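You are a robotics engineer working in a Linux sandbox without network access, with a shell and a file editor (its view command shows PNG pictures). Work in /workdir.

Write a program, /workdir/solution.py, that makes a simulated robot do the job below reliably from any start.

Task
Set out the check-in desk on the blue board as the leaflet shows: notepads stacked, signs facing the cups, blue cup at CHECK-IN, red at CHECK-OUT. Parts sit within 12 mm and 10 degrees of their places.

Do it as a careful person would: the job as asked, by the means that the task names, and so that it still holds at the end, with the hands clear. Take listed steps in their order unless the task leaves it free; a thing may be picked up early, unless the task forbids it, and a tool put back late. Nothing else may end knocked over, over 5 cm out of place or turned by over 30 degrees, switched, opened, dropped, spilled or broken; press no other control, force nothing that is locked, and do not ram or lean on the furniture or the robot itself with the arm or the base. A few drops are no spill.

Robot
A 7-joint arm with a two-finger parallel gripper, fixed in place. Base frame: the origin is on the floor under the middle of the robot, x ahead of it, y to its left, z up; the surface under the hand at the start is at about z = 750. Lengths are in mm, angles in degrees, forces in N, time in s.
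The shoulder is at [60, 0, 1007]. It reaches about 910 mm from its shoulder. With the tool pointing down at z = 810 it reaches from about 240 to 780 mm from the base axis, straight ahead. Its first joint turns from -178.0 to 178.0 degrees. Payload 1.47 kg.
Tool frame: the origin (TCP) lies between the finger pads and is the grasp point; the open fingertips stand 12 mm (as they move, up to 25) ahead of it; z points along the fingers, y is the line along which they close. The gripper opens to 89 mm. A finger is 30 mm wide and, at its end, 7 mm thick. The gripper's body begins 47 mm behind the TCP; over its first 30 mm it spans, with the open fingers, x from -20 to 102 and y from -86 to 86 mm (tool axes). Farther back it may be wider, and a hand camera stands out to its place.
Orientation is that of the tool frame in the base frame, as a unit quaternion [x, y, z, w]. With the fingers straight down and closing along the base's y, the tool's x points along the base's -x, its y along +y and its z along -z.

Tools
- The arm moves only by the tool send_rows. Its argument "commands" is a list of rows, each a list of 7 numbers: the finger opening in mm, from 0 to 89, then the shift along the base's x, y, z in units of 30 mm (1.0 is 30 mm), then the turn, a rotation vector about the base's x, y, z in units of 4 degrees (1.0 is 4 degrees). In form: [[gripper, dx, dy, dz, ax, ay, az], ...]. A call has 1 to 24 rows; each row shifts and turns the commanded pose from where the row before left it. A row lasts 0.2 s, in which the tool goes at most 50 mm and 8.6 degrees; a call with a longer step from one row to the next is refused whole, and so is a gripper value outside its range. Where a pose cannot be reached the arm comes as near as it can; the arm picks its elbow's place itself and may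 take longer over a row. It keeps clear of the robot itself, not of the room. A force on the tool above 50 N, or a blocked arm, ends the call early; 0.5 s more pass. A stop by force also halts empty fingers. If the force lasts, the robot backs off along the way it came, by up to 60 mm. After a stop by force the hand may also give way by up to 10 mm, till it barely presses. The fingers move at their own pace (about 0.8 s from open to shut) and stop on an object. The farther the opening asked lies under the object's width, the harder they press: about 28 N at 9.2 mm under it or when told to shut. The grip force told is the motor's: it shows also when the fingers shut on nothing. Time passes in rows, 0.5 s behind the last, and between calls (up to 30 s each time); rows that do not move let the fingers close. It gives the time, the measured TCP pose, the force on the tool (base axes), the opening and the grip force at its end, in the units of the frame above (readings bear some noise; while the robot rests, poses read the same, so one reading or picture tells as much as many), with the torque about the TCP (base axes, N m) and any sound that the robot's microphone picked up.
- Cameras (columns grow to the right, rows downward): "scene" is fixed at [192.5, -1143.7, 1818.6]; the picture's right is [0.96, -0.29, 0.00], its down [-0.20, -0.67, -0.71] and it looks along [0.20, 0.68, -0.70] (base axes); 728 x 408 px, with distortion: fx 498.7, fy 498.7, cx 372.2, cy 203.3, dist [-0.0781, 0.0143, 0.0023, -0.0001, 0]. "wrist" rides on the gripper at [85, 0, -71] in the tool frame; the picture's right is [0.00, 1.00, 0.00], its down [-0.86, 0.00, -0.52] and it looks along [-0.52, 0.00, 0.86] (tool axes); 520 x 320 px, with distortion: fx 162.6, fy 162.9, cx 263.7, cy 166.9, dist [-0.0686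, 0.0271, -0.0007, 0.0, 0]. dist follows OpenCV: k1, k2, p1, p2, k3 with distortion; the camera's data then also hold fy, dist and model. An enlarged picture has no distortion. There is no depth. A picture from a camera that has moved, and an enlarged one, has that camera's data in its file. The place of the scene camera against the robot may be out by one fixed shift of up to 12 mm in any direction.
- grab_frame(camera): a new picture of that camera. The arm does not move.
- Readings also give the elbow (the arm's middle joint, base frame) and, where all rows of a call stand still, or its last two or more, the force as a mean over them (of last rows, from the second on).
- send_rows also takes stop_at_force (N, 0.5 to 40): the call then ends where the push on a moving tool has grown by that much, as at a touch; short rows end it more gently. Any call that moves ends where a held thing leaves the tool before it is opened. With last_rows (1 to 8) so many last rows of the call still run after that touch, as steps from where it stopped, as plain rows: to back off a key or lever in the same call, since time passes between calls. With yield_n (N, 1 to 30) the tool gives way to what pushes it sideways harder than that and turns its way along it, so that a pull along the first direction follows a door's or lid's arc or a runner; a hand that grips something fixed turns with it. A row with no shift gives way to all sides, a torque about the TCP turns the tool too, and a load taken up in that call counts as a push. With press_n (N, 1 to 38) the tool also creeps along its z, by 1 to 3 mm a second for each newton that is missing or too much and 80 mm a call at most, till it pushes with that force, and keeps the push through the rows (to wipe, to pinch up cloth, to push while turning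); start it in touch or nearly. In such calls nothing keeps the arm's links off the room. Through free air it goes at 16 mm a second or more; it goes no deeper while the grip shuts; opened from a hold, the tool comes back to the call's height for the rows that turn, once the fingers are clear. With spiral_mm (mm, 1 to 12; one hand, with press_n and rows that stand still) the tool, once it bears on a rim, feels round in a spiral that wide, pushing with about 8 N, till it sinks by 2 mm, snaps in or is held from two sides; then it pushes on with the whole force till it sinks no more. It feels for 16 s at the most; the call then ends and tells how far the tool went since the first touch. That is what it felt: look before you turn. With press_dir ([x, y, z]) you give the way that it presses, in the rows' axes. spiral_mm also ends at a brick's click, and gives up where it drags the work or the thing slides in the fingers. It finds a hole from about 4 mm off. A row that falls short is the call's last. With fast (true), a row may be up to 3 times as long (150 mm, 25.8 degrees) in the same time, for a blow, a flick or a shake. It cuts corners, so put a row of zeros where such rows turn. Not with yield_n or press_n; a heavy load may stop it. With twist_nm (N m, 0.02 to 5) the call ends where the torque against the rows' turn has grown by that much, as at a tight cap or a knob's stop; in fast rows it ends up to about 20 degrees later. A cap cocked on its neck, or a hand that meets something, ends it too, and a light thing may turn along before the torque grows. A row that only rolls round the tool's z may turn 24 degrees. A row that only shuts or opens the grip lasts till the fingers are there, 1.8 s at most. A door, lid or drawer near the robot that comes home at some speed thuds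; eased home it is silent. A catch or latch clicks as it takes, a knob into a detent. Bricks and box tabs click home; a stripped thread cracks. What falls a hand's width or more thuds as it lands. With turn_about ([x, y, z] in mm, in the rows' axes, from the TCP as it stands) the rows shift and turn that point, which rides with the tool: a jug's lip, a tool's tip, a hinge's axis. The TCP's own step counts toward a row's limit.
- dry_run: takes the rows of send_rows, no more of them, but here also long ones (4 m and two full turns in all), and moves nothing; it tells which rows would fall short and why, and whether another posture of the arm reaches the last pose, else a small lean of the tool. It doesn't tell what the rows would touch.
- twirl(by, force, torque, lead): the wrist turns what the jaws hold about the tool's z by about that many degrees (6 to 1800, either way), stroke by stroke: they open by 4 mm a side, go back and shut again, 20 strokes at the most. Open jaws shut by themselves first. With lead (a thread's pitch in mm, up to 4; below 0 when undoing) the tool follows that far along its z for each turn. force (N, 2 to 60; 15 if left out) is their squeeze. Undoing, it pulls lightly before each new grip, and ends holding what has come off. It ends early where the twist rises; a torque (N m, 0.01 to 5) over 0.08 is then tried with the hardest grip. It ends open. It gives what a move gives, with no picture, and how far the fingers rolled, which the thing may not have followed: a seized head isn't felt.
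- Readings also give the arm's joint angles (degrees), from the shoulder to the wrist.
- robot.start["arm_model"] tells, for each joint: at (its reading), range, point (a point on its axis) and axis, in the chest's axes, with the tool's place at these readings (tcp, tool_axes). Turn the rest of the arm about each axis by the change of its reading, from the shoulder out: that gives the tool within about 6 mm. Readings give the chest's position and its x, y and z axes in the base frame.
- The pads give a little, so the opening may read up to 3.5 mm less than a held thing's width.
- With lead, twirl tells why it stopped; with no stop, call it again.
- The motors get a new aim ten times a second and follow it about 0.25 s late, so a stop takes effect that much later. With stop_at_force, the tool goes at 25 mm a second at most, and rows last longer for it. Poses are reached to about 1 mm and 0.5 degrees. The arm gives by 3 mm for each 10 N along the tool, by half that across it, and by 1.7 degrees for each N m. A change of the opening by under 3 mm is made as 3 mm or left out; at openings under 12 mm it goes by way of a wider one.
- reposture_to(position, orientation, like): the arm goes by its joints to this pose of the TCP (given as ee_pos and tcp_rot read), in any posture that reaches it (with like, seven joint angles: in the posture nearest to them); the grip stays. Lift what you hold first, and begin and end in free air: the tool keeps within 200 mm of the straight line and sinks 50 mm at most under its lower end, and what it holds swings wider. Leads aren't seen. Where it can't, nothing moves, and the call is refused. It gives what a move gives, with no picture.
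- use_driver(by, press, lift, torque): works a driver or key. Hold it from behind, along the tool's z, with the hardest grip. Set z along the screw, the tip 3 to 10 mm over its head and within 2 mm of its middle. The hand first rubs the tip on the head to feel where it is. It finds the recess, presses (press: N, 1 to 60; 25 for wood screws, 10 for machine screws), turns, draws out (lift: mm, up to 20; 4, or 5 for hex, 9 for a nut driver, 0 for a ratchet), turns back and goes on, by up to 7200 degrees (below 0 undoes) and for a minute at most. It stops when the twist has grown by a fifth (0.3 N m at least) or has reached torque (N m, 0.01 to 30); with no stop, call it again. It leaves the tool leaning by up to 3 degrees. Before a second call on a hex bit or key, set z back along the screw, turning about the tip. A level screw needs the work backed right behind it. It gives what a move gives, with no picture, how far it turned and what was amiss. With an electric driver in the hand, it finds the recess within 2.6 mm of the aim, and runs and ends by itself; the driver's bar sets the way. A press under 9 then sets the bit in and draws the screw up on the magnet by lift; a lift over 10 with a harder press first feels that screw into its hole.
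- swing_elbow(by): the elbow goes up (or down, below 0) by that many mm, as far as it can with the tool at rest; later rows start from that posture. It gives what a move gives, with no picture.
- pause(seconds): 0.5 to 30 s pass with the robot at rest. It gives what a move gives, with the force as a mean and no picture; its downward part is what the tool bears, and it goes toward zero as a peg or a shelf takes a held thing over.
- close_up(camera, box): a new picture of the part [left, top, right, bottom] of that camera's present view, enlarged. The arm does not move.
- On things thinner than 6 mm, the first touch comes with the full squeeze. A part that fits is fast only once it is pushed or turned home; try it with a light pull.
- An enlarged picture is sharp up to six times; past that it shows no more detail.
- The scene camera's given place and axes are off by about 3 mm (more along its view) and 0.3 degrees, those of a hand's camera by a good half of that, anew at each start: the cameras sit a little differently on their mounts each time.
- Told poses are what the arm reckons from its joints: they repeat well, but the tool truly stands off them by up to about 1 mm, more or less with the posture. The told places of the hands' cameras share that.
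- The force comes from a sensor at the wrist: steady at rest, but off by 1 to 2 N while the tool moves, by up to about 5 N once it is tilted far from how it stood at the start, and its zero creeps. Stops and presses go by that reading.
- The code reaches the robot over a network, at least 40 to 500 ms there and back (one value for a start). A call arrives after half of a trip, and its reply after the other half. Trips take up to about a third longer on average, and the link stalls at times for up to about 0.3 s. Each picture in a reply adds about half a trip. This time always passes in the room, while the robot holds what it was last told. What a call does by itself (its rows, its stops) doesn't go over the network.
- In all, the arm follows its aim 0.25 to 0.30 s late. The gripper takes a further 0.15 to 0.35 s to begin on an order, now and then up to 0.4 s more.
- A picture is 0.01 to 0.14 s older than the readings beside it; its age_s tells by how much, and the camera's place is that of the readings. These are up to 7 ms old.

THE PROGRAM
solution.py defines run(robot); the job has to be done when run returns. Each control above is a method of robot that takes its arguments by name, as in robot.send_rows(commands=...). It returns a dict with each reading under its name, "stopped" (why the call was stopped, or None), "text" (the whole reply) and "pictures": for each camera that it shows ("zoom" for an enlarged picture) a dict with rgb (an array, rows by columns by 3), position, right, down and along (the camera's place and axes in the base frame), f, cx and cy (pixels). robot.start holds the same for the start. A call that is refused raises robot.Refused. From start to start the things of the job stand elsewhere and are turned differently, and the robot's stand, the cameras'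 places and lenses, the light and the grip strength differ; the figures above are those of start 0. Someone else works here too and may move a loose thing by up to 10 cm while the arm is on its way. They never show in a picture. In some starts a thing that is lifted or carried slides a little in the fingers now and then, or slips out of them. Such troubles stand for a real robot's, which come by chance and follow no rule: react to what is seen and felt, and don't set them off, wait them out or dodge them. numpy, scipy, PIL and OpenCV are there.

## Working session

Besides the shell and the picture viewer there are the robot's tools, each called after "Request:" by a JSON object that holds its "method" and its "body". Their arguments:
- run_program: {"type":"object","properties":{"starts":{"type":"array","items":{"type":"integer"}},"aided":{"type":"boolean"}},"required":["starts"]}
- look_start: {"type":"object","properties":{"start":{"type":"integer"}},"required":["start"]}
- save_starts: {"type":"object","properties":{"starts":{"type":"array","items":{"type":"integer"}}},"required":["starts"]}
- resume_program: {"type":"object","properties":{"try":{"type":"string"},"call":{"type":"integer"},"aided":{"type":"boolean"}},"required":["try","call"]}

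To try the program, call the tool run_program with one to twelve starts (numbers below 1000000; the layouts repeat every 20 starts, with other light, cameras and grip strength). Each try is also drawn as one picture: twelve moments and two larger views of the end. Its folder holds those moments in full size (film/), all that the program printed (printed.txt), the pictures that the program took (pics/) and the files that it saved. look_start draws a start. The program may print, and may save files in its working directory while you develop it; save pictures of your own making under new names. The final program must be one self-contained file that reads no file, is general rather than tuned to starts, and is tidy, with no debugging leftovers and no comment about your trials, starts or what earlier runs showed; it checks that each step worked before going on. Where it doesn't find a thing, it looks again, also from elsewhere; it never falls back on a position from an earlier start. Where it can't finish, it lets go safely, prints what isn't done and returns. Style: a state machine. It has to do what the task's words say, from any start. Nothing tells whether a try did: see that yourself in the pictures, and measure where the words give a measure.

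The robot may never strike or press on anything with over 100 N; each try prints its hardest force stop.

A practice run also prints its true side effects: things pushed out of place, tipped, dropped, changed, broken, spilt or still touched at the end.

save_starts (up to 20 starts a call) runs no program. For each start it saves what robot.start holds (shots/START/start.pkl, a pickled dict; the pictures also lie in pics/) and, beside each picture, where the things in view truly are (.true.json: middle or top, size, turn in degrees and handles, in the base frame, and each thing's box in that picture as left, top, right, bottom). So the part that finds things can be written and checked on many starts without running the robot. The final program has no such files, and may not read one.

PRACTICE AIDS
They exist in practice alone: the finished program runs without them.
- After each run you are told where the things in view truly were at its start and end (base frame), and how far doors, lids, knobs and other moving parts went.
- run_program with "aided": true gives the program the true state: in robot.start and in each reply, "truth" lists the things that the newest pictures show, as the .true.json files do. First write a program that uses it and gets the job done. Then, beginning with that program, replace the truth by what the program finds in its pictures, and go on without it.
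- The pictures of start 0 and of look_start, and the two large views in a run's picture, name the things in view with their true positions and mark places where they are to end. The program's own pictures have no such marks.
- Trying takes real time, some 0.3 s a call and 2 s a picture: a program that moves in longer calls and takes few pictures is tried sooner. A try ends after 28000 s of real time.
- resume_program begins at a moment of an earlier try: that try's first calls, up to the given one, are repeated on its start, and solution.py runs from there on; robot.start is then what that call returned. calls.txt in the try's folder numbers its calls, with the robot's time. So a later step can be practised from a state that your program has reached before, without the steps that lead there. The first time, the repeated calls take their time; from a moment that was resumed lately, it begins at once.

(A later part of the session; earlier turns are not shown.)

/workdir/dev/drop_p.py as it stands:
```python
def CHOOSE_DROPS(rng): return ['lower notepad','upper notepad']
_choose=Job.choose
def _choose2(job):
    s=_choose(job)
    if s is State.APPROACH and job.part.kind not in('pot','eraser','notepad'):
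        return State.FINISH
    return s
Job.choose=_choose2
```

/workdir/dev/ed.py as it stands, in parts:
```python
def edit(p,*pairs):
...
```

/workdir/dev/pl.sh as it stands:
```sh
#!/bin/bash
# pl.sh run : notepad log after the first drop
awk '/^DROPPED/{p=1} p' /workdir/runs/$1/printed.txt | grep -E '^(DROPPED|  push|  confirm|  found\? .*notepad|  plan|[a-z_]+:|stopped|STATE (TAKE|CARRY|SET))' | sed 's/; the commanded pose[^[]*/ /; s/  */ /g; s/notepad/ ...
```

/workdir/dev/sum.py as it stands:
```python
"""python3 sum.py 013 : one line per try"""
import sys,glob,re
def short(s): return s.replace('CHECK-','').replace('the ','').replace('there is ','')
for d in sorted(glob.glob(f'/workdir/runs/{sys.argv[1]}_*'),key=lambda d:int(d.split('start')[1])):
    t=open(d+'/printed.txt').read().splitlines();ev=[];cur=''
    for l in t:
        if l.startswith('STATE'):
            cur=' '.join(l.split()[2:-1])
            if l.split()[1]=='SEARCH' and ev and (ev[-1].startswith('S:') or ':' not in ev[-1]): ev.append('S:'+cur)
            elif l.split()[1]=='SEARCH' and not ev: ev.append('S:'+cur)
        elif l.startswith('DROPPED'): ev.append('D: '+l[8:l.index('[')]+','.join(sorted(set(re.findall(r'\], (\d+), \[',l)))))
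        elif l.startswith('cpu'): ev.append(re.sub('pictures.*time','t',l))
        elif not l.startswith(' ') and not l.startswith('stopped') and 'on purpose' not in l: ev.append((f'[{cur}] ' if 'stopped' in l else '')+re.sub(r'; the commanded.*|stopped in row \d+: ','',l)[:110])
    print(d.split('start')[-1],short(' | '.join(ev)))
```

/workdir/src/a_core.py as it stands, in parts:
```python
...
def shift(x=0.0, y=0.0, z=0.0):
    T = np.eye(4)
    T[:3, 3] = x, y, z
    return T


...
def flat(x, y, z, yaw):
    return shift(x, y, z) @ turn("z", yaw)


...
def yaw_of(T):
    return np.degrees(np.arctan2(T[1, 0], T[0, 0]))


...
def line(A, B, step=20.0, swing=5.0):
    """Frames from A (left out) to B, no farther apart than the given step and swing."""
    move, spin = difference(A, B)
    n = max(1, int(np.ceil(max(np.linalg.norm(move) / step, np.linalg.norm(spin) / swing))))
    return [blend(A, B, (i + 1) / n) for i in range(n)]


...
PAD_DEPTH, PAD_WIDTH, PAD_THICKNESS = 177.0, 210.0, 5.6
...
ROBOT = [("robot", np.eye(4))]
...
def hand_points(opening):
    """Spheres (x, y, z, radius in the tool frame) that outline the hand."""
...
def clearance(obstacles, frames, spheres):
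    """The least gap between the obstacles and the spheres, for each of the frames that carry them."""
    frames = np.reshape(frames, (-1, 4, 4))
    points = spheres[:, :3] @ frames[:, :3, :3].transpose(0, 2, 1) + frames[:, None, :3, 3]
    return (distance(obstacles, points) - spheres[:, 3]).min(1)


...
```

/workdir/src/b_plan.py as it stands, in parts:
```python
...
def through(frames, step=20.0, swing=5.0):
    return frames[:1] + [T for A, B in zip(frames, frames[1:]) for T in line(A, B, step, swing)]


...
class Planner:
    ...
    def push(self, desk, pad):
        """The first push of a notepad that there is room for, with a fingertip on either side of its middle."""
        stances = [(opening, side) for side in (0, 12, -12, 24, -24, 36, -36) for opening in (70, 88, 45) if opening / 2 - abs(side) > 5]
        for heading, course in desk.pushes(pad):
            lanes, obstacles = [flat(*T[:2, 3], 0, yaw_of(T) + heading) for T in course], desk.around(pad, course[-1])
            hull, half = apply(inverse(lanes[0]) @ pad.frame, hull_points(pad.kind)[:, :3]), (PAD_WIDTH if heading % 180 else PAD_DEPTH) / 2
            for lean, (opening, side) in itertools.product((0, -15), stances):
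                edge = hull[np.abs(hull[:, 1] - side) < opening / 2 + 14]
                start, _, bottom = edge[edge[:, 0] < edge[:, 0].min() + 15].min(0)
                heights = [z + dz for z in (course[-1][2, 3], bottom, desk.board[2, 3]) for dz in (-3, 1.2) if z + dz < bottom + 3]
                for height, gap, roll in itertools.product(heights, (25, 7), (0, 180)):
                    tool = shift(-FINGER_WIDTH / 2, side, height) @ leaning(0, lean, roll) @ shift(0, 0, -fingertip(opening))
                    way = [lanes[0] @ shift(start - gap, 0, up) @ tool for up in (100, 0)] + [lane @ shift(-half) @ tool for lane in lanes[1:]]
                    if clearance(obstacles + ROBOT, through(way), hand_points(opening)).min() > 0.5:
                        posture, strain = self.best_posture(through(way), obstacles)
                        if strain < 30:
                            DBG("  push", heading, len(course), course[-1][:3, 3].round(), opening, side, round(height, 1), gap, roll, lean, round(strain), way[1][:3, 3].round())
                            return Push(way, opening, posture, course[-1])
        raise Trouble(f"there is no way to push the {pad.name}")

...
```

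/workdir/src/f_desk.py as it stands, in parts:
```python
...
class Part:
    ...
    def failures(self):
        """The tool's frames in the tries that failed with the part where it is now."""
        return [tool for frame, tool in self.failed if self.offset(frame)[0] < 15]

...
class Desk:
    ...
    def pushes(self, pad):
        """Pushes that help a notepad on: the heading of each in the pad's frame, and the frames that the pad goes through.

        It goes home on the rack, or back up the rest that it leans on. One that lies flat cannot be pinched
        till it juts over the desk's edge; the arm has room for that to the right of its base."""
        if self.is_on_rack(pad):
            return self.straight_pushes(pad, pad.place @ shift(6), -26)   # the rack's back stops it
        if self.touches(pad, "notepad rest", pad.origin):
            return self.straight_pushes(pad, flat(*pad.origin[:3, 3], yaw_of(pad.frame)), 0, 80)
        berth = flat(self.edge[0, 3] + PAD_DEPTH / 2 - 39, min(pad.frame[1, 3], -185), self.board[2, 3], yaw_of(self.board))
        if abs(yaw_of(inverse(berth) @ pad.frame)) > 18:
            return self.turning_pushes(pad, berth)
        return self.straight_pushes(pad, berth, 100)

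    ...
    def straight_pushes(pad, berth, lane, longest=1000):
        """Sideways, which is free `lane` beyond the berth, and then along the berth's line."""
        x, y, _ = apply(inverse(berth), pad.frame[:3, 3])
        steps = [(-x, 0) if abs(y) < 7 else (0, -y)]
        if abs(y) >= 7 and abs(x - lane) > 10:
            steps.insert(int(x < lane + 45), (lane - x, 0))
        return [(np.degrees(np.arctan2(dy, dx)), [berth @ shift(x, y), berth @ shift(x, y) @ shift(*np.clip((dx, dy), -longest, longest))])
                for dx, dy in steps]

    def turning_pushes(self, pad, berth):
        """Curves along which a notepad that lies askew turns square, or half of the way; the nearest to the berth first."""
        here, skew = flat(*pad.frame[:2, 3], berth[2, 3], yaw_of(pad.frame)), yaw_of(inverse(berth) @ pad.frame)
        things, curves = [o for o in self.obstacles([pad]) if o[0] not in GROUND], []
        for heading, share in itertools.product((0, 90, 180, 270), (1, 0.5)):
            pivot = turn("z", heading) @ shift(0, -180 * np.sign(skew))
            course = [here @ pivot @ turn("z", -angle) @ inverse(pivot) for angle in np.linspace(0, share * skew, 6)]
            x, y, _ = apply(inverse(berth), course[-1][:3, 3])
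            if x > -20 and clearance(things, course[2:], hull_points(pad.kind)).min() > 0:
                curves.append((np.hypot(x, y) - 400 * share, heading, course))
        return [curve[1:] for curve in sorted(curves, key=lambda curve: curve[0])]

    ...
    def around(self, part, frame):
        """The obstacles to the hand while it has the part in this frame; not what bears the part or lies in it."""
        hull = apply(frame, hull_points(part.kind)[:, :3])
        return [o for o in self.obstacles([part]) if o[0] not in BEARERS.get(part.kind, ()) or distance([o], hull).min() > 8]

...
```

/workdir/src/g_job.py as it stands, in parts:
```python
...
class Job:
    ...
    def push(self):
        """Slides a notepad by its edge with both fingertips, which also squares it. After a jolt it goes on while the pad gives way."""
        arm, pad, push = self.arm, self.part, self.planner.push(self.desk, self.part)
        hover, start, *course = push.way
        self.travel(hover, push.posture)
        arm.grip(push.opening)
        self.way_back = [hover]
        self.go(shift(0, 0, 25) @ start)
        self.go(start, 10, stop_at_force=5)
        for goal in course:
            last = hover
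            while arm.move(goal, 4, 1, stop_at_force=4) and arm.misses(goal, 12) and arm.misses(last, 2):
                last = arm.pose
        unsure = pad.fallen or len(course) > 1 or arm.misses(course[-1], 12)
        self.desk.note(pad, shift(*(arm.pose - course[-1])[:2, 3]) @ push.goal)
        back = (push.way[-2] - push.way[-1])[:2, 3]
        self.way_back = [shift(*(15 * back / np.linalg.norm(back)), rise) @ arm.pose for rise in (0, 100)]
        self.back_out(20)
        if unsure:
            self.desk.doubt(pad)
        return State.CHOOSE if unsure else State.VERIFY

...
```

```bash
cd /workdir; python3 dev/sum.py 035; for s in 167 180; do echo == $s; dev/pl.sh 035_start$s; done
```

```text
161 D: lower notepad 0 | D: upper notepad 0 | Not in place: IN sign, OUT sign, IN holder, OUT holder, blue cup, red cup, hand gel. | cpu 57 t 673.2 MB 363
164 D: lower notepad 0 | D: upper notepad 0 | Not in place: IN sign, OUT sign, IN holder, OUT holder, blue cup, red cup, hand gel. | cpu 52 t 606.9 MB 354
167 D: lower notepad 0 | D: upper notepad 0 | push: no way to push upper notepad | push: no way to push upper notepad | push: no way to push upper notepad | push: no way to push upper notepad | push: no way to push upper notepad | push: no way to push upper notepad | push: no way to push upper notepad | push: no way to push upper notepad | push: no way to push upper notepad | push: no way to push upper notepad | Not in place: upper notepad, IN sign, OUT sign, IN holder, OUT holder, blue cup, red c | cpu 76 t 844.1 MB 355
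169 approach: pen pot has moved | D: lower notepad 12 | D: upper notepad 0 | push: no way to push upper notepad | push: no way to push upper notepad | push: no way to push upper notepad | push: no way to push upper notepad | push: no way to push upper notepad | push: no way to push upper notepad | push: no way to push upper notepad | push: no way to push upper notepad | push: no way to push upper notepad | push: no way to push upper notepad | push: no way to push upper notepad | Not in place: upper notepad, IN sign, OUT sign, IN holder, OUT holder, blue cup, red c | cpu 290 t 1020.5 MB 354
172 D: lower notepad 0 | D: upper notepad 0 | Not in place: IN sign, OUT sign, IN holder, OUT holder, blue cup, red cup, hand gel. | cpu 51 t 680.4 MB 355
173 take: pen pot has moved | [pen pot] carry: held thing left tool | D: lower notepad 10 | D: upper notepad 0 | [upper notepad] push: force on tool changed by as much as was asked | [upper notepad] push: force on tool changed by as much as was asked | [upper notepad] push: force on tool changed by as much as was asked | [upper notepad] push: force on tool changed by as much as was asked | [upper notepad] push: force on tool changed by as much as was asked | [upper notepad] push: force on tool changed by as much as was asked | [upper notepad] push: force on tool changed by as much as was asked | [upper notepad] push: force on tool changed by as much as was asked | [upper notepad] push: force on tool changed by as much as was asked | [upper notepad] push: force on tool changed by as much as was asked | [upper notepad] push: force on tool changed by as much as was asked | Not in place: upper notepad, IN sign, OUT sign, IN holder, OUT holder, blue cup, red c | cpu 83 t 939.6 MB 355
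174 D: lower notepad 0 | D: upper notepad 0 | Not in place: IN sign, OUT sign, IN holder, OUT holder, blue cup, red cup, hand gel. | cpu 58 t 836.5 MB 362
180 approach: eraser has moved | D: lower notepad 0 | D: upper notepad 0 | push: no way to push upper notepad | push: no way to push upper notepad | push: no way to push upper notepad | push: no way to push upper notepad | push: no way to push upper notepad | push: no way to push upper notepad | push: no way to push upper notepad | push: no way to push upper notepad | push: no way to push upper notepad | push: no way to push upper notepad | Not in place: upper notepad, IN sign, OUT sign, IN holder, OUT holder, blue cup, red c | cpu 84 t 867.3 MB 356
== 167
DROPPED lower pad [158.5, -239.5, 848.1] {"('yel', [286.0, -200.0, 758.0], 0, [756.0, 761.0])"}
stopped: let go on purpose [158.5, -239.5, 848.1] [ 0.4 -0.1 -0.2]
carry: let go on purpose
 found? lower pad 1 (([ 223.1, -214.5, 750.2]), (17.7), (0.13), 0.62, (4.0), 0, True) ERR [-62.9 -14.5 -5.8 7.7]
 found? lower pad 3 (([ 285.6, -201. , 756.3]), (10.3), (0.63), 0.97, (3.9), 0, True) ERR [-0.4 -1. 0.3 0.3]
 plan 0 0 None
 push 180.0 2 [ 255. -201. 756.] 70 0 757.2 25 0 0 8 [ 424. -201. 776.]
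 confirm lower pad [ 253.4 -196.1 756.7] 0.82 0.98 1.55 [4.9 0.1] VERIFY ERR [-0.6 -0.1 0.7 0. ]
 plan 40 40 (4.9, 1.1, 33, [0.97, 0.26, -0.0], [-81.0, 2.0, 3.0], [-119.0, 14.0, 0.0, 154.0, 42.0, 75.0, -74.0], [542.0, -101.0, 780.0])
 confirm lower pad [ 253.3 -195.4 756.2] 0.82 0.98 1.78 [0.9 0.2] APPROACH ERR [-0.7 0.6 0.2 0.1]
STATE TAKE lower pad 299.6
 confirm lower pad [ 253.3 -195.3 756. ] 0.82 0.98 1.46 [0.2 0.1] TAKE ERR [-0.7 0.7 -0. 0.1]
STATE CARRY lower pad 316.4
STATE SET_DOWN lower pad 334.3
 push 0.0 2 [ 548. -101. 780.] 70 0 777.0 25 0 0 0 [ 387. -101. 795.]
stopped: stopped in row 16: the force on the tool changed by as much as was asked [438.8, -100.0, 795.5] [-0.7 0. 0.2]
 confirm lower pad [542.4 -99.2 780.8] 0.84 0.96 1.46 [1.3 0.2] VERIFY ERR [ 0.4 -0.2 0.8 0.1]
 plan 56 56 (15.5, 3.9, 33, [0.88, -0.47, -0.0], [-81.0, -4.0, 3.0], [97.0, 22.0, -0.0, 132.0, -48.0, 85.0, 57.0], [542.0, -101.0, 786.0])
 confirm upper pad [338.7 296.6 790.2] 0.79 0.97 1.58 [1. 0.2] APPROACH ERR [ 0.7 -0.4 0.2 -0.2]
STATE TAKE upper pad 388.1
 confirm upper pad [338.2 296.2 790.4] 0.82 0.96 1.4 [0.7 0.1] TAKE ERR [ 0.2 -0.8 0.4 -0.3]
STATE CARRY upper pad 404.8
DROPPED upper pad [216.3, 101.8, 873.1] {"('yel', [295.0, -8.0, 758.0], 0, [756.0, 761.0])"}
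stopped: let go on purpose [216.3, 101.8, 873.1] [-0.3 0.4 -0.1]
carry: let go on purpose
 found? upper pad 1 (([264.5, 49.9, 756. ]), (-49.0), (0.18), 0.37, (2.7), 0, True) ERR [-30.5 57.9 0. 0. ]
 found? upper pad 3 (([295. , -9. , 756.3]), (-48.9), (0.72), 0.96, (2.7), 0, True) ERR [ 0. -1. 0.3 0.1]
 plan 0 0 None
 push 270 6 [250. -70. 756.] 70 0 757.2 25 0 0 10 [404. 86. 776.]
 found? upper pad 1 (([237.8, -82.3, 756.1]), (-20.9), (0.31), 0.78, (3.0), 0, True) ERR [21.8 -8.3 16.1 5.1] tilt 6
 found? upper pad 3 (([216.1, -74.5, 753.6]), (-25.7), (0.5), 0.88, (2.9), 6, True) ERR [ 0.1 -0.5 13.6 0.3] tilt 6
 plan 0 0 None
 plan 0 0 None
push: there is no way to push the upper pad
 found? upper pad 1 (([206.3, -76.8, 751.6]), (-20.5), (0.72), 0.95, (3.0), 6, True) ERR [ 0.3 0.2 12.6 -0.5] tilt 6
 plan 0 0 None
 plan 0 0 None
push: there is no way to push the upper pad
 found? upper pad 1 (([206.2, -77.7, 751.6]), (-20.0), (0.72), 0.96, (3.0), 6, True) ERR [ 0.2 0.3 12.6 0. ] tilt 6
 plan 0 0 None
 plan 0 0 None
push: there is no way to push the upper pad
 found? upper pad 1 (([206.1, -78.5, 751.8]), (-19.5), (0.73), 0.95, (3.0), 6, True) ERR [ 0.1 0.5 12.8 -0.5] tilt 6
 plan 0 0 None
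 plan 0 0 None
push: there is no way to push the upper pad
 found? upper pad 1 (([206.1, -79. , 751.7]), (-19.2), (0.73), 0.96, (3.0), 6, True) ERR [ 0.1 0. 12.7 -0.2] tilt 6
 plan 0 0 None
 plan 0 0 None
push: there is no way to push the upper pad
 found? upper pad 1 (([205.9, -79.5, 751.5]), (-19.0), (0.73), 0.96, (3.0), 6, True) ERR [-0.1 0.5 12.5 0. ] tilt 6
 plan 0 0 None
 plan 0 0 None
push: there is no way to push the upper pad
 found? upper pad 1 (([206.1, -79.7, 751.6]), (-18.8), (0.74), 0.96, (3.0), 6, True) ERR [ 0.1 0.3 12.6 0.2] tilt 6
 plan 0 0 None
 plan 0 0 None
push: there is no way to push the upper pad
 found? upper pad 1 (([206.1, -80.1, 751.6]), (-18.6), (0.74), 0.96, (3.0), 6, True) ERR [ 0.1 -0.1 12.6 -0.6] tilt 6
 plan 0 0 None
 plan 0 0 None
push: there is no way to push the upper pad
 found? upper pad 1 (([206.1, -80.6, 751.8]), (-18.4), (0.75), 0.96, (3.0), 6, True) ERR [ 0.1 0.4 12.8 -0.4] tilt 6
 plan 0 0 None
 plan 0 0 None
push: there is no way to push the upper pad
 found? upper pad 1 (([206.1, -80.7, 751.5]), (-18.3), (0.73), 0.96, (3.0), 6, True) ERR [ 0.1 0.3 12.5 -0.3] tilt 6
 plan 0 0 None
 plan 0 0 None
push: there is no way to push the upper pad
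 found? upper pad 1 (([206.1, -81. , 751.8]), (-18.2), (0.74), 0.96, (3.0), 6, True) ERR [ 0.1 0. 12.8 -0.2] tilt 6
== 180
DROPPED lower pad [221.9, -319.4, 880.8] {"('yel', [358.0, -245.0, 758.0], 0, [756.0, 761.0])"}
stopped: let go on purpose [221.9, -319.4, 880.8] [0.6 0.3 0.5]
carry: let go on purpose
 found? lower pad 1 (([ 282.3, -279.2, 756.1]), (25.4), (0.14), 0.52, (4.0), 0, True) ERR [-75.7 -34.2 0.1 5.4]
 found? lower pad 3 (([ 358.4, -244.9, 756.1]), (20.4), (0.69), 0.97, (3.8), 0, True) ERR [0.4 0.1 0.1 0.4]
 plan 0 0 None
 push 180 6 [ 295. -256. 756.] 70 0 757.2 7 0 0 1 [ 462. -206. 776.]
 found? lower pad 1 (([ 293.2, -257. , 756.1]), (3.9), (0.63), 0.96, (4.0), 0, True) ERR [ 0.2 0. 0.1 -0.1]
 plan 0 0 None
 push 180.0 2 [ 254. -257. 756.] 70 0 757.2 25 0 0 1 [ 424. -257. 776.]
 confirm lower pad [ 254.1 -253.8 756.8] 0.75 0.98 1.56 [3.6 0.4] VERIFY ERR [ 1.1 0.2 0.8 -0.4]
 plan 56 56 (4.9, 1.1, 33, [0.97, 0.26, -0.0], [-81.0, 2.0, 3.0], [-115.0, 19.0, 0.0, 144.0, 45.0, 77.0, -70.0], [542.0, -100.0, 780.0])
 confirm lower pad [ 254. -255.1 755.5] 0.78 0.96 1.49 [1.8 0.3] APPROACH ERR [ 1. -1.1 -0.5 -0.7]
STATE TAKE lower pad 360.3
 confirm lower pad [ 254.1 -255.7 754.9] 0.84 0.98 1.26 [0.8 0.1] TAKE ERR [ 1.1 -1.7 -1.1 -0.6]
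STATE CARRY lower pad 375.1
STATE SET_DOWN lower pad 392.3
 push 0.0 2 [ 548. -100. 780.] 70 0 777.0 25 0 0 0 [ 387. -100. 795.]
stopped: stopped in row 16: the force on the tool changed by as much as was asked [438.9, -99.4, 795.7] [-0.5 0. 0.6]
 confirm lower pad [542.6 -98.7 780.5] 0.72 0.89 1.32 [1. 0.1] VERIFY ERR [ 0.6 0.3 0.5 -0.2]
 plan 56 56 (15.7, 3.9, 33, [0.88, -0.47, -0.0], [-81.0, -4.0, 3.0], [98.0, 28.0, -1.0, 121.0, -43.0, 90.0, 56.0], [542.0, -100.0, 786.0])
 confirm upper pad [321.5 316.1 790.1] 0.76 0.98 1.59 [3. 0.3] APPROACH ERR [ 0.5 -0.9 0.1 0.2]
STATE TAKE upper pad 444.2
 confirm upper pad [321.3 316.1 790.1] 0.77 0.96 1.46 [0.3 0.1] TAKE ERR [ 0.3 -0.9 0.1 0.3]
STATE CARRY upper pad 459.1
DROPPED upper pad [222.6, 115.5, 873.1] {"('yel', [296.0, -7.0, 758.0], 0, [756.0, 761.0])"}
stopped: let go on purpose [222.6, 115.5, 873.1] [0.6 0. 0.7]
carry: let go on purpose
 found? upper pad 1 (([269.4, 53.1, 756. ]), (-52.2), (0.17), 0.3, (3.9), 0, True) ERR [-26.6 60.1 0. -0.2]
 found? upper pad 3 (([296. , -7.1, 756. ]), (-52.3), (0.65), 0.97, (3.8), 0, True) ERR [ 0. -0.1 0. -0.3]
 plan 0 0 None
 push 270 6 [245. -70. 756.] 70 0 757.2 25 0 0 13 [411. 82. 776.]
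 found? upper pad 1 (([234.9, -82.2, 755.9]), (-24.8), (0.25), 0.81, (2.8), 0, True) ERR [16.9 -7.2 15.9 2.2] tilt 6
 found? upper pad 3 (([218.7, -75.2, 753. ]), (-27.6), (0.54), 0.92, (2.8), 5, True) ERR [ 0.7 -0.2 13. -0.6] tilt 6
 plan 0 0 None
 plan 0 0 None
push: there is no way to push the upper pad
 found? upper pad 1 (([206.1, -77.9, 752.1]), (-21.4), (0.59), 0.96, (2.8), 6, True) ERR [ 1.1 1.1 13.1 -0.4] tilt 6
 plan 0 0 None
 plan 0 0 None
push: there is no way to push the upper pad
 found? upper pad 1 (([205.7, -79.4, 751.9]), (-20.4), (0.65), 0.96, (2.8), 6, True) ERR [ 0.7 0.6 12.9 -0.4] tilt 6
 plan 0 0 None
 plan 0 0 None
push: there is no way to push the upper pad
 found? upper pad 1 (([205.3, -80.1, 751.9]), (-20.0), (0.64), 0.96, (2.8), 6, True) ERR [ 0.3 0.9 12.9 0. ] tilt 6
 plan 0 0 None
 plan 0 0 None
push: there is no way to push the upper pad
 found? upper pad 1 (([205.4, -80.8, 751.9]), (-19.6), (0.68), 0.96, (2.8), 6, True) ERR [ 0.4 0.2 12.9 -0.6] tilt 6
 plan 0 0 None
 plan 0 0 None
push: there is no way to push the upper pad
 found? upper pad 1 (([205.2, -81.3, 751.8]), (-19.4), (0.66), 0.96, (2.8), 6, True) ERR [ 0.2 0.7 12.8 -0.4] tilt 6
 plan 0 0 None
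 plan 0 0 None
push: there is no way to push the upper pad
 found? upper pad 1 (([205.3, -81.8, 751.7]), (-19.2), (0.66), 0.95, (2.8), 6, True) ERR [ 0.3 0.2 12.7 -0.2] tilt 6
 plan 0 0 None
 plan 0 0 None
push: there is no way to push the upper pad
 found? upper pad 1 (([205.3, -82.4, 751.7]), (-19.0), (0.68), 0.96, (2.8), 6, True) ERR [ 0.3 0.6 12.7 0. ] tilt 6
 plan 0 0 None
 plan 0 0 None
push: there is no way to push the upper pad
 found? upper pad 1 (([205.1, -82.7, 751.8]), (-18.8), (0.65), 0.96, (2.8), 6, True) ERR [ 0.1 0.3 12.8 0.2] tilt 6
 plan 0 0 None
 plan 0 0 None
push: there is no way to push the upper pad
 found? upper pad 1 (([205.2, -82.8, 751.9]), (-18.8), (0.66), 0.96, (2.8), 6, True) ERR [ 0.2 0.2 12.9 0.2] tilt 6
 plan 0 0 None
 plan 0 0 None
push: there is no way to push the upper pad
 found? upper pad 1 (([205.2, -83.1, 751.7]), (-18.6), (0.67), 0.96, (2.8), 6, True) ERR [ 0.2 0.9 12.7 -0.6] tilt 6
```

View /workdir/runs/035_start167/film.png

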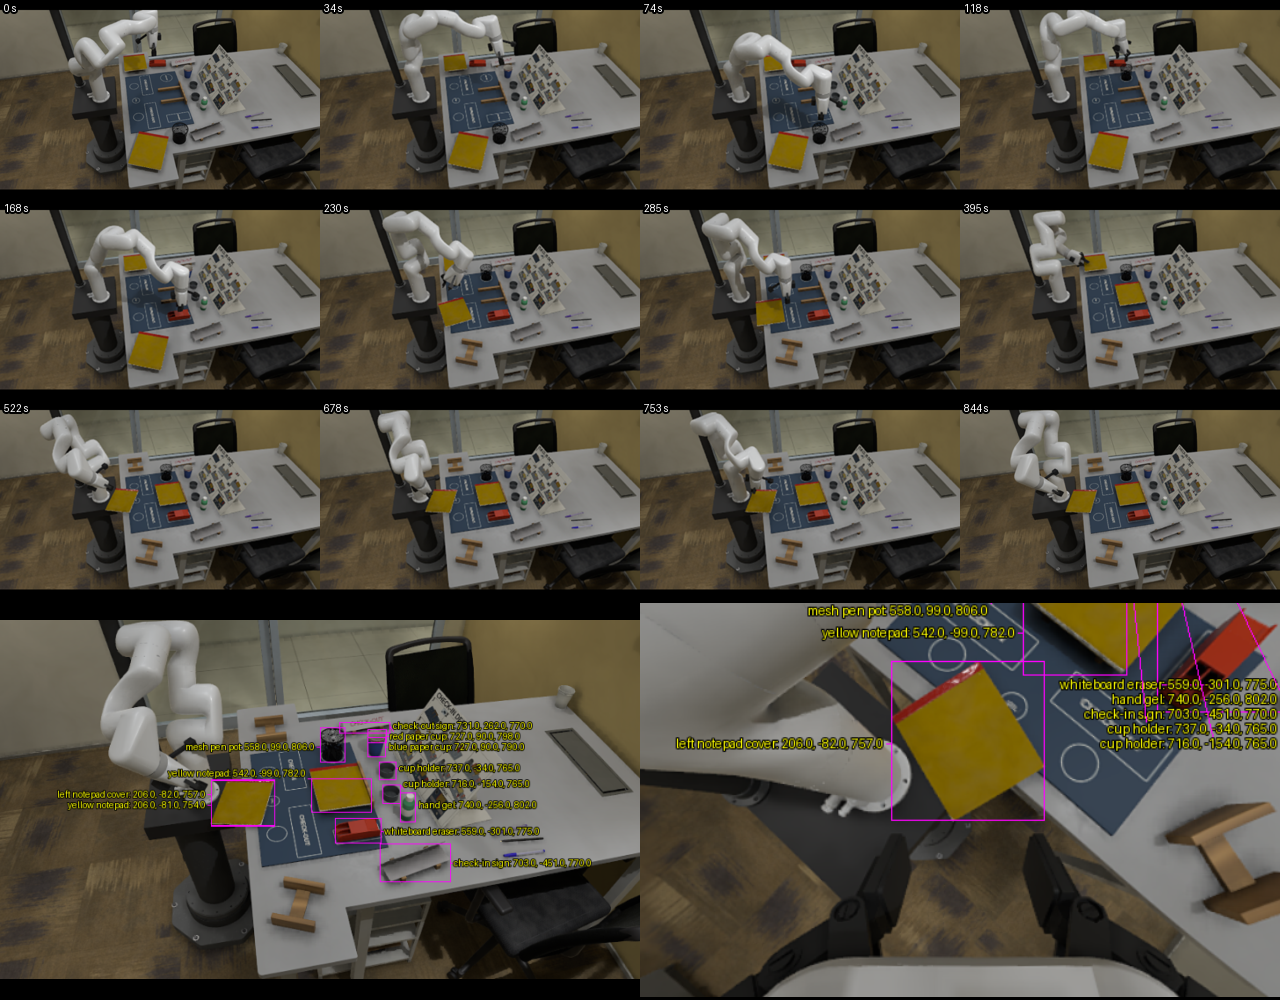

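```bash
cd /workdir && dev/pl.sh 035_start173 | head -48; dev/pl.sh 035_start169 | tail -8; cat dev/t53.py
```

```text
DROPPED lower pad [189.4, 207.7, 864.0] {"('yel', [330.0, 136.0, 776.0], 10, [756.0, 797.0])"}
stopped: let go on purpose [189.4, 207.7, 864.0] [-0.2 -0.2 -0.1]
carry: let go on purpose
 found? lower pad 1 (([277.1, 179.5, 749.9]), (-8.4), (0.1), 0.46, (4.0), 0, True) ERR [-52.9 43.5 -6.1 -2.4] tilt 10
 found? lower pad 3 (([329.8, 136. , 774.2]), (-6.1), (0.6), 0.98, (3.8), 10, True) ERR [-0.2 0. 18.2 -0.1] tilt 10
 plan 0 0 None
 plan 0 0 None
 push 90.0 2 [338. 216. 790.] 70 0 756.6 25 0 0 5 [315. -8. 775.]
stopped: stopped in row 22: the force on the tool changed by as much as was asked [323.6, 67.2, 774.7] [-0.2 0.4 0.1]
 found? lower pad 1 (([339. , 213.7, 789.6]), (-6.3), (0.3), 0.85, (4.0), 0, True) ERR [ 0. -1.3 33.6 0.7] tilt 13
 found? lower pad 3 (([338.8, 215.3, 783.8]), (-5.8), (0.57), 0.98, (4.0), 13, True) ERR [-0.2 0.3 27.8 1.2] tilt 13
 plan 24 24 (16.5, 7.2, 33, [0.79, -0.62, -0.0], [-82.0, -5.0, 3.0], [89.0, 9.0, 0.0, 145.0, -39.0, 79.0, 62.0], [542.0, -100.0, 780.0])
 confirm lower pad [338.9 216.2 783.9] 0.81 0.98 1.52 [0.9 0.9] APPROACH ERR [-0.1 1.2 27.9 1. ] tilt 13
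STATE TAKE lower pad 395.0
 confirm lower pad [338.3 215.9 784.3] 0.8 0.98 1.39 [0.8 0.2] TAKE ERR [-0.7 0.9 28.3 1.1] tilt 13
STATE CARRY lower pad 408.4
STATE SET_DOWN lower pad 427.7
 push 0.0 2 [ 548. -100. 780.] 70 0 777.0 25 0 0 0 [ 387. -100. 795.]
stopped: stopped in row 16: the force on the tool changed by as much as was asked [439.0, -100.5, 795.7] [-0.2 0.1 -0.6]
 confirm lower pad [ 542. -100.4 780.6] 0.75 0.96 1.18 [0.8 0.3] VERIFY ERR [-0. 0.6 0.6 0.2]
 plan 56 56 (6.2, 1.1, 33, [0.97, 0.26, -0.0], [-81.0, 2.0, 3.0], [-97.0, 48.0, 0.0, 87.0, 56.0, 89.0, -42.0], [542.0, -100.0, 786.0])
 confirm upper pad [ 340.2 -533. 789.7] 0.72 0.98 1.77 [2.6 0.3] APPROACH ERR [ 0.2 2. -0.3 0. ]
STATE TAKE upper pad 471.1
 confirm upper pad [ 339.8 -533. 789.7] 0.74 0.98 1.52 [0.4 0.1] TAKE ERR [-0.2 2. -0.3 -0. ]
STATE CARRY upper pad 484.4
DROPPED upper pad [215.2, -329.3, 882.2] {"('yel', [344.0, -252.0, 758.0], 0, [756.0, 761.0])"}
stopped: let go on purpose [215.2, -329.3, 882.2] [-0.2 0.2 -0.5]
carry: let go on purpose
 found? upper pad 1 (([ 273.5, -286.4, 756.2]), (26.6), (0.23), 0.54, (4.0), 0, True) ERR [-70.5 -34.4 0.2 0.6]
 found? upper pad 3 (([ 343.8, -251.5, 756. ]), (26.1), (0.65), 0.98, (3.6), 0, True) ERR [-0.2 0.5 0. 0.1]
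 plan 0 0 None
 push 180 6 [ 264. -270. 756.] 70 0 757.2 25 0 0 1 [ 460. -195. 776.]
stopped: stopped in row 1: the force on the tool changed by as much as was asked [460.7, -195.6, 803.5] [-1.2 0.3 4. ]
push: stopped in row 1: the force on the tool changed by as much as was asked 
 found? upper pad 1 (([ 343.8, -251.6, 756.1]), (26.2), (0.63), 0.95, (4.0), 0, True) ERR [-0.2 0.4 0.1 0.2]
 plan 0 0 None
 push 180 6 [ 264. -270. 756.] 70 0 757.2 25 0 0 1 [ 460. -195. 776.]
stopped: stopped in row 1: the force on the tool changed by as much as was asked [459.8, -195.6, 803.5] [-1.4 0.2 3.4]
push: stopped in row 1: the force on the tool changed by as much as was asked 
 found? upper pad 1 (([ 343.7, -251.6, 756.2]), (26.2), (0.63), 0.95, (4.0), 0, True) ERR [-0.3 0.4 0.2 0.2]
 plan 0 0 None
 push 180 6 [ 264. -270. 756.] 70 0 757.2 25 0 0 1 [ 459. -195. 776.]
stopped: stopped in row 1: the force on the tool changed by as much as was asked [459.1, -195.2, 803.7] [-1.5 -0.1 4. ]
push: stopped in row 1: the force on the tool changed by as much as was asked 
 found? upper pad 1 (([ 343.9, -251.6, 756.1]), (26.2), (0.62), 0.94, (4.0), 0, True) ERR [-0.1 0.4 0.1 0.2]
 plan 0 0 None
 push 180 6 [ 264. -270. 756.] 70 0 757.2 25 0 0 1 [ 460. -195. 776.]
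stopped: stopped in row 1: the force on the tool changed by as much as was asked [459.6, -195.8, 802.8] [-1.5 -0.3 4.3]
push: there is no way to push the upper pad
 found? upper pad 1 (([277.8, -34. , 757.3]), (-53.9), (0.7), 0.96, (3.0), 1, True) ERR [-1.2 1. 1.3 0.1]
 plan 0 0 None
push: there is no way to push the upper pad
 found? upper pad 1 (([277.8, -33.9, 757.5]), (-53.9), (0.68), 0.96, (3.0), 1, True) ERR [-1.2 1.1 1.5 0.1]
 plan 0 0 None
push: there is no way to push the upper pad
 found? upper pad 1 (([277.8, -34. , 757.3]), (-53.9), (0.69), 0.96, (3.0), 1, True) ERR [-1.2 1. 1.3 0.1]
from lib2 import *
S.DBG=print
P=Planner(KIN)
def lean(T,ax,deg): return T@turn(ax,deg)
for run in sys.argv[1:]:
    B=load(run)[1];print(run,B[:3,3].round())
    d=[x for x in desks(run) if x[0]=='APPROACH lower notepad'][0][1];p=d.part('lower notepad');p.taken=True;s=np.sign(p.origin[1,3]-B[1,3])
    cases={'normal':p.place@shift(-26),'146':B@flat(46,-30,24,6),'home+y':B@flat(97,12,24,0),'flat right':B@flat(-60,-188,0,-2),'skew':flat(297,B[1,3]+100,756,-46),'skew2':flat(340,B[1,3]+40,756,-35),'skew3':flat(340,B[1,3]-150,756,30),
      'lean rails':B@flat(-10,20,17,4)@turn('y',-11),'lean eraser':B@flat(-20,-190,17.5,0)@turn('y',-11.3),'lean rest':p.origin@shift(15,-s*115,-10)@turn('x',s*13)}
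    for k,T in cases.items():
        print(' ',k);d.note(p,T);t0=time.time()
        for i in range(6):
            if p.is_home(): break
            if not d.is_on_rack(p):
                S.DBG=lambda *a:None;pl=P.next_move(d,p);S.DBG=print
                if pl: print('  pinch',round(pl.cost));break
            try: g=P.push(d,p).goal;d.note(p,g@shift(-6*(abs(g[0,3]-p.place[0,3]-6)<1)))
            except Trouble as e: print('  ',e);break
        print('     s',round(time.time()-t0,1))
```

View /workdir/runs/035_start173/film.png

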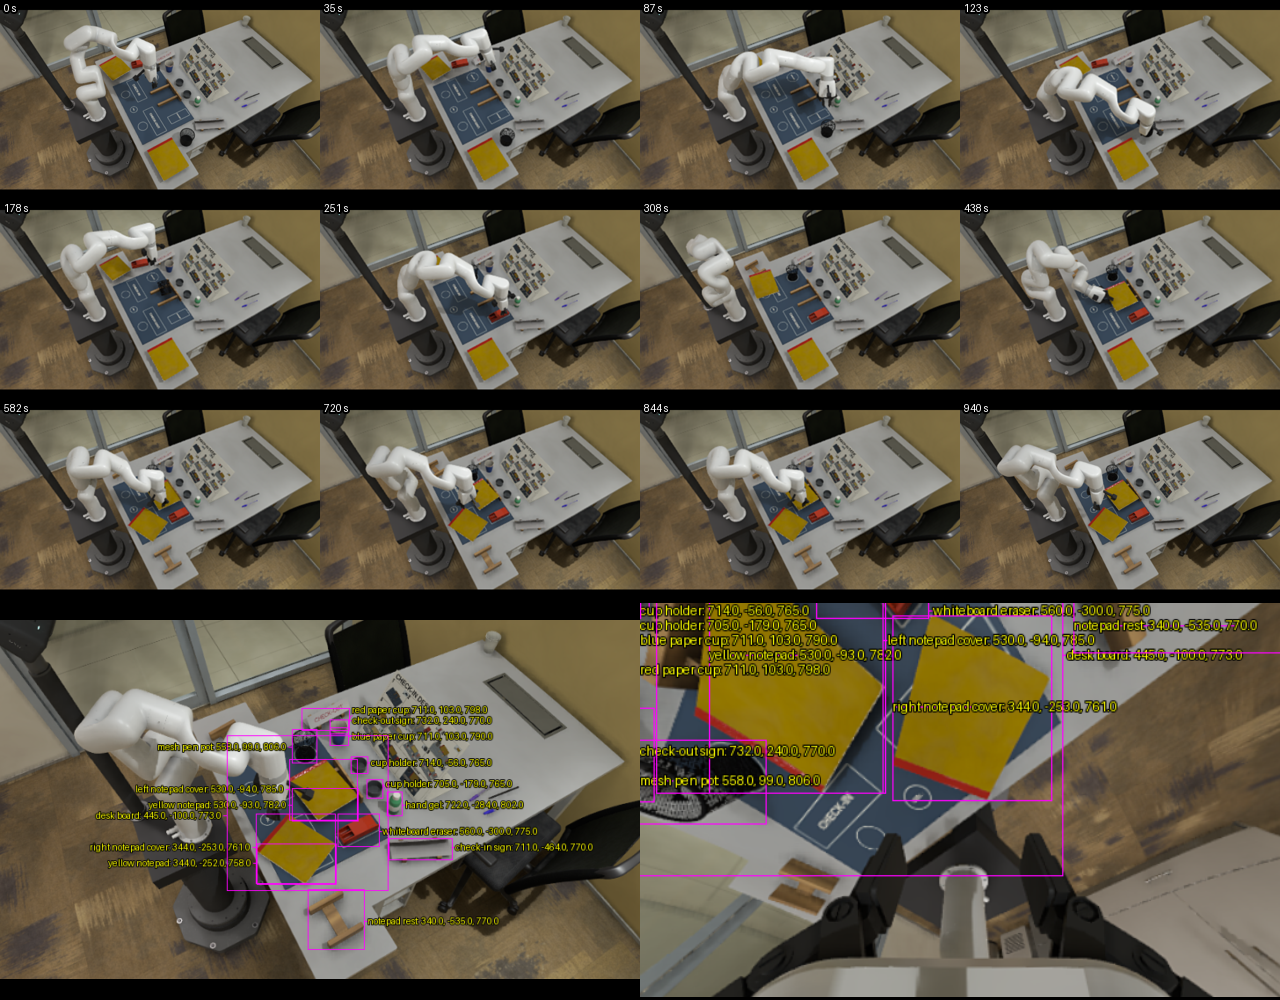

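```bash
cd /workdir && cat > /tmp/e.py <<'E'
import sys; sys.path.insert(0,'dev')
from ed import edit
edit('src/f_desk.py',
("""the heading of each in the pad's frame, and the frames that the pad goes through.

        It goes home""","""the heading of each in the pad's frame, how far aside it bears, and the pad's frames.

        The pad goes home"""),
("""(np.degrees(np.arctan2(dy, dx)), [berth""","""(np.degrees(np.arctan2(dy, dx)), 0, [berth"""),
("shift(0, -180 * np.sign(skew))","shift(0, -100 * np.sign(skew))"),
("if x > -20 and","if x > 10 and"),
("400 * share, heading, course))","400 * share, heading, 42 * np.sign(skew), course))"),
)
edit('src/b_plan.py',
('''"""The first push of a notepad that there is room for, with a fingertip on either side of its middle."""''','''"""The first push of a notepad that there is room for and that has not failed, with a fingertip on either side of its line."""'''),
("for heading, course in desk.pushes(pad):","for heading, aside, course in desk.pushes(pad):"),
("lanes, obstacles = [flat(*T[:2, 3], 0, yaw_of(T) + heading) for T in course], desk.around(pad, course[-1])",
 "lanes, obstacles = [flat(*T[:2, 3], 0, yaw_of(T) + heading) @ shift(0, aside) for T in course], desk.around(pad, course[-1])"),
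("""                    if clearance(obstacles + ROBOT, through(way), hand_points(opening)).min() > 0.5:
""","""                    tried = any(np.linalg.norm((failed - way[1])[:3, 3]) < 10 for failed in pad.failures())
                    if not tried and clearance(obstacles + ROBOT, through(way, 5), hand_points(opening)).min() > 0.5:
"""),
("""                edge = hull[np.abs(hull[:, 1] - side) < opening / 2 + 14]
""","""                edge = hull[np.abs(hull[:, 1] - side) < opening / 2 + 14]
                if abs(aside + side) + opening / 2 > PAD_DEPTH / 2 - 7:
                    continue
"""),
)
edit('src/g_job.py',
("""        hover, start, *course = push.way
""","""        hover, start, *course = push.way
        pad.failed += ((pad.frame, start),)   # this counts only as long as the pad stays where it is
"""))
E
python3 /tmp/e.py && ./build.sh dev dev/drop.py dev/drop_p.py && cd dev && sed -i "s/^    cases={.*/    cases={'normal':p.place@shift(-26),'146':B@flat(46,-30,24,6),'home+y':B@flat(97,12,24,0),'flat right':B@flat(-60,-188,0,-2),'skew':flat(295,B[1,3]+92,756,-49),'skew169':flat(279,B[1,3]+65,756,-54),'skew2':flat(340,B[1,3]+40,756,-35),'skew3':flat(344,B[1,3]-152,756,26),/" t53.py && OMP_NUM_THREADS=1 python3 t53.py 035_start167 035_start174 2>&1 | cut -c1-110
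```

```text
2151 solution.py
035_start167 [ 445. -101.  756.]
  normal
  push 0.0 2 [ 548. -101.  780.] 70 0 777.0 25 0 0 0 [ 387. -101.  795.]
     s 0.1
  146
  push 90.0 2 [ 491. -101.  780.] 45 -12 777.0 7 0 0 1 [ 503. -259.  799.]
  push 0.0 2 [ 548. -101.  780.] 70 0 777.0 25 0 0 0 [ 362. -101.  795.]
     s 3.7
  home+y
  push -90.0 2 [ 542. -101.  780.] 70 0 777.0 7 0 -15 1 [542.  33. 795.]
     s 5.4
  flat right
  push 180.0 2 [ 255. -289.  756.] 88 0 757.2 25 0 0 4 [ 516. -289.  770.]
  pinch 5
     s 2.4
  skew
  push 0 6 [370. -43. 756.] 70 12 757.2 7 0 0 26 [200.  55. 776.]
  push -90.0 2 [ 370. -185.  756.] 70 0 757.2 25 0 0 1 [371. 102. 776.]
  push 180.0 2 [ 255. -185.  756.] 70 0 757.2 25 0 0 14 [ 499. -185.  776.]
  pinch 5
     s 4.1
  skew169
  push 0 6 [360. -77. 756.] 88 36 757.2 7 0 0 28 [209.  50. 770.]
  push -90.0 2 [ 360. -185.  756.] 70 0 757.2 25 0 0 1 [360.  68. 776.]
  push 180.0 2 [ 255. -185.  756.] 70 0 757.2 25 0 0 13 [ 489. -185.  776.]
  pinch 5
     s 8.8
  skew2
  push 270 6 [ 322. -118.  756.] 70 12 757.2 25 0 0 21 [399.  75. 776.]
  push -90.0 2 [ 322. -185.  756.] 70 0 757.2 25 0 0 4 [322.  27. 776.]
  push 180.0 2 [ 255. -185.  756.] 70 0 757.2 25 0 0 11 [ 451. -185.  776.]
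  pinch 5
     s 5.0
  skew3
  push 180 6 [ 300. -263.  756.] 45 0 757.2 25 0 0 1 [ 478. -234.  780.]
  push 180.0 2 [ 255. -263.  756.] 70 0 757.2 25 0 0 1 [ 429. -263.  776.]
  pinch 5
     s 1.1
  lean rails
  push -90.0 2 [ 435. -101.  780.] 70 0 762.7 25 0 0 1 [435.  66. 781.]
  push 0.0 2 [ 548. -101.  780.] 70 0 777.0 25 0 0 3 [ 306. -101.  795.]
     s 0.1
  lean eraser
  push 180.0 2 [ 255. -291.  756.] 88 0 757.2 25 0 0 6 [ 552. -291.  770.]
  pinch 5
     s 1.3
  lean rest
  push -90.0 2 [ 364. -500.  790.] 45 0 757.6 7 0 0 1 [ 445. -311.  780.]
  pinch 31
     s 8.2
035_start174 [445.  -0. 756.]
  normal
  push 0.0 2 [548.  -0. 780.] 70 0 777.0 25 0 0 0 [387.  -0. 795.]
     s 0.2
  146
  push 90.0 2 [491.  -0. 780.] 45 -12 777.0 7 0 0 1 [ 503. -158.  799.]
  push 0.0 2 [548.  -0. 780.] 70 0 777.0 25 0 0 0 [362.  -0. 795.]
     s 3.6
  home+y
  push -90.0 2 [542.  -0. 780.] 70 0 777.0 7 0 -15 1 [542. 134. 795.]
     s 4.3
  flat right
  push 180.0 2 [ 254. -188.  756.] 88 0 757.2 25 0 0 14 [ 516. -188.  770.]
  pinch 10
     s 3.1
  skew
  push 270 6 [270.  58. 756.] 70 0 757.2 25 180 0 1 [377. 218. 776.]
  push 0 6 [311.  49. 756.] 70 12 757.2 7 0 -15 30 [161.  74. 775.]
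  push -90.0 2 [ 311. -185.  756.] 70 0 757.2 25 0 0 6 [311. 194. 776.]
  push 180.0 2 [ 254. -185.  756.] 70 0 757.2 25 0 0 11 [ 440. -185.  776.]
  pinch 10
     s 44.2
  skew169
  push 0 6 [314.  34. 756.] 70 0 757.2 25 0 -15 25 [172. 140. 775.]
  push 270 6 [304. -11. 756.] 70 0 757.2 25 0 0 25 [343. 183. 776.]
  push -90.0 2 [ 304. -185.  756.] 70 0 757.2 25 0 0 8 [304. 134. 776.]
  push 180.0 2 [ 254. -185.  756.] 70 0 757.2 25 0 0 10 [ 433. -185.  776.]
  pinch 10
     s 61.6
  skew2
  push 270 6 [322. -18. 756.] 70 0 757.2 25 0 0 11 [389. 182. 776.]
  push -90.0 2 [ 322. -185.  756.] 70 0 757.2 25 0 0 5 [322. 127. 776.]
  push 180.0 2 [ 254. -185.  756.] 70 0 757.2 25 0 0 11 [ 451. -185.  776.]
  pinch 10
     s 2.2
  skew3
  push 180 6 [ 300. -163.  756.] 45 0 757.2 25 0 0 5 [ 478. -134.  780.]
  push -90.0 2 [ 300. -185.  756.] 70 0 757.2 25 0 0 10 [300. -18. 776.]
  push 180.0 2 [ 254. -185.  756.] 70 0 757.2 25 0 0 10 [ 429. -185.  776.]
  pinch 10
     s 2.5
  lean rails
  push -90.0 2 [435.  -0. 780.] 70 0 762.7 25 0 0 1 [435. 167. 781.]
  push 0.0 2 [548.  -0. 780.] 70 0 777.0 25 0 0 5 [306.  -0. 795.]
     s 0.1
  lean eraser
  push 180.0 2 [ 254. -190.  756.] 88 0 757.2 25 0 0 15 [ 552. -190.  770.]
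  pinch 10
     s 3.7
  lean rest
  push 90.0 2 [339. 366. 790.] 70 0 758.1 25 0 0 1 [349. 142. 777.]
  pinch 36
     s 11.4
```

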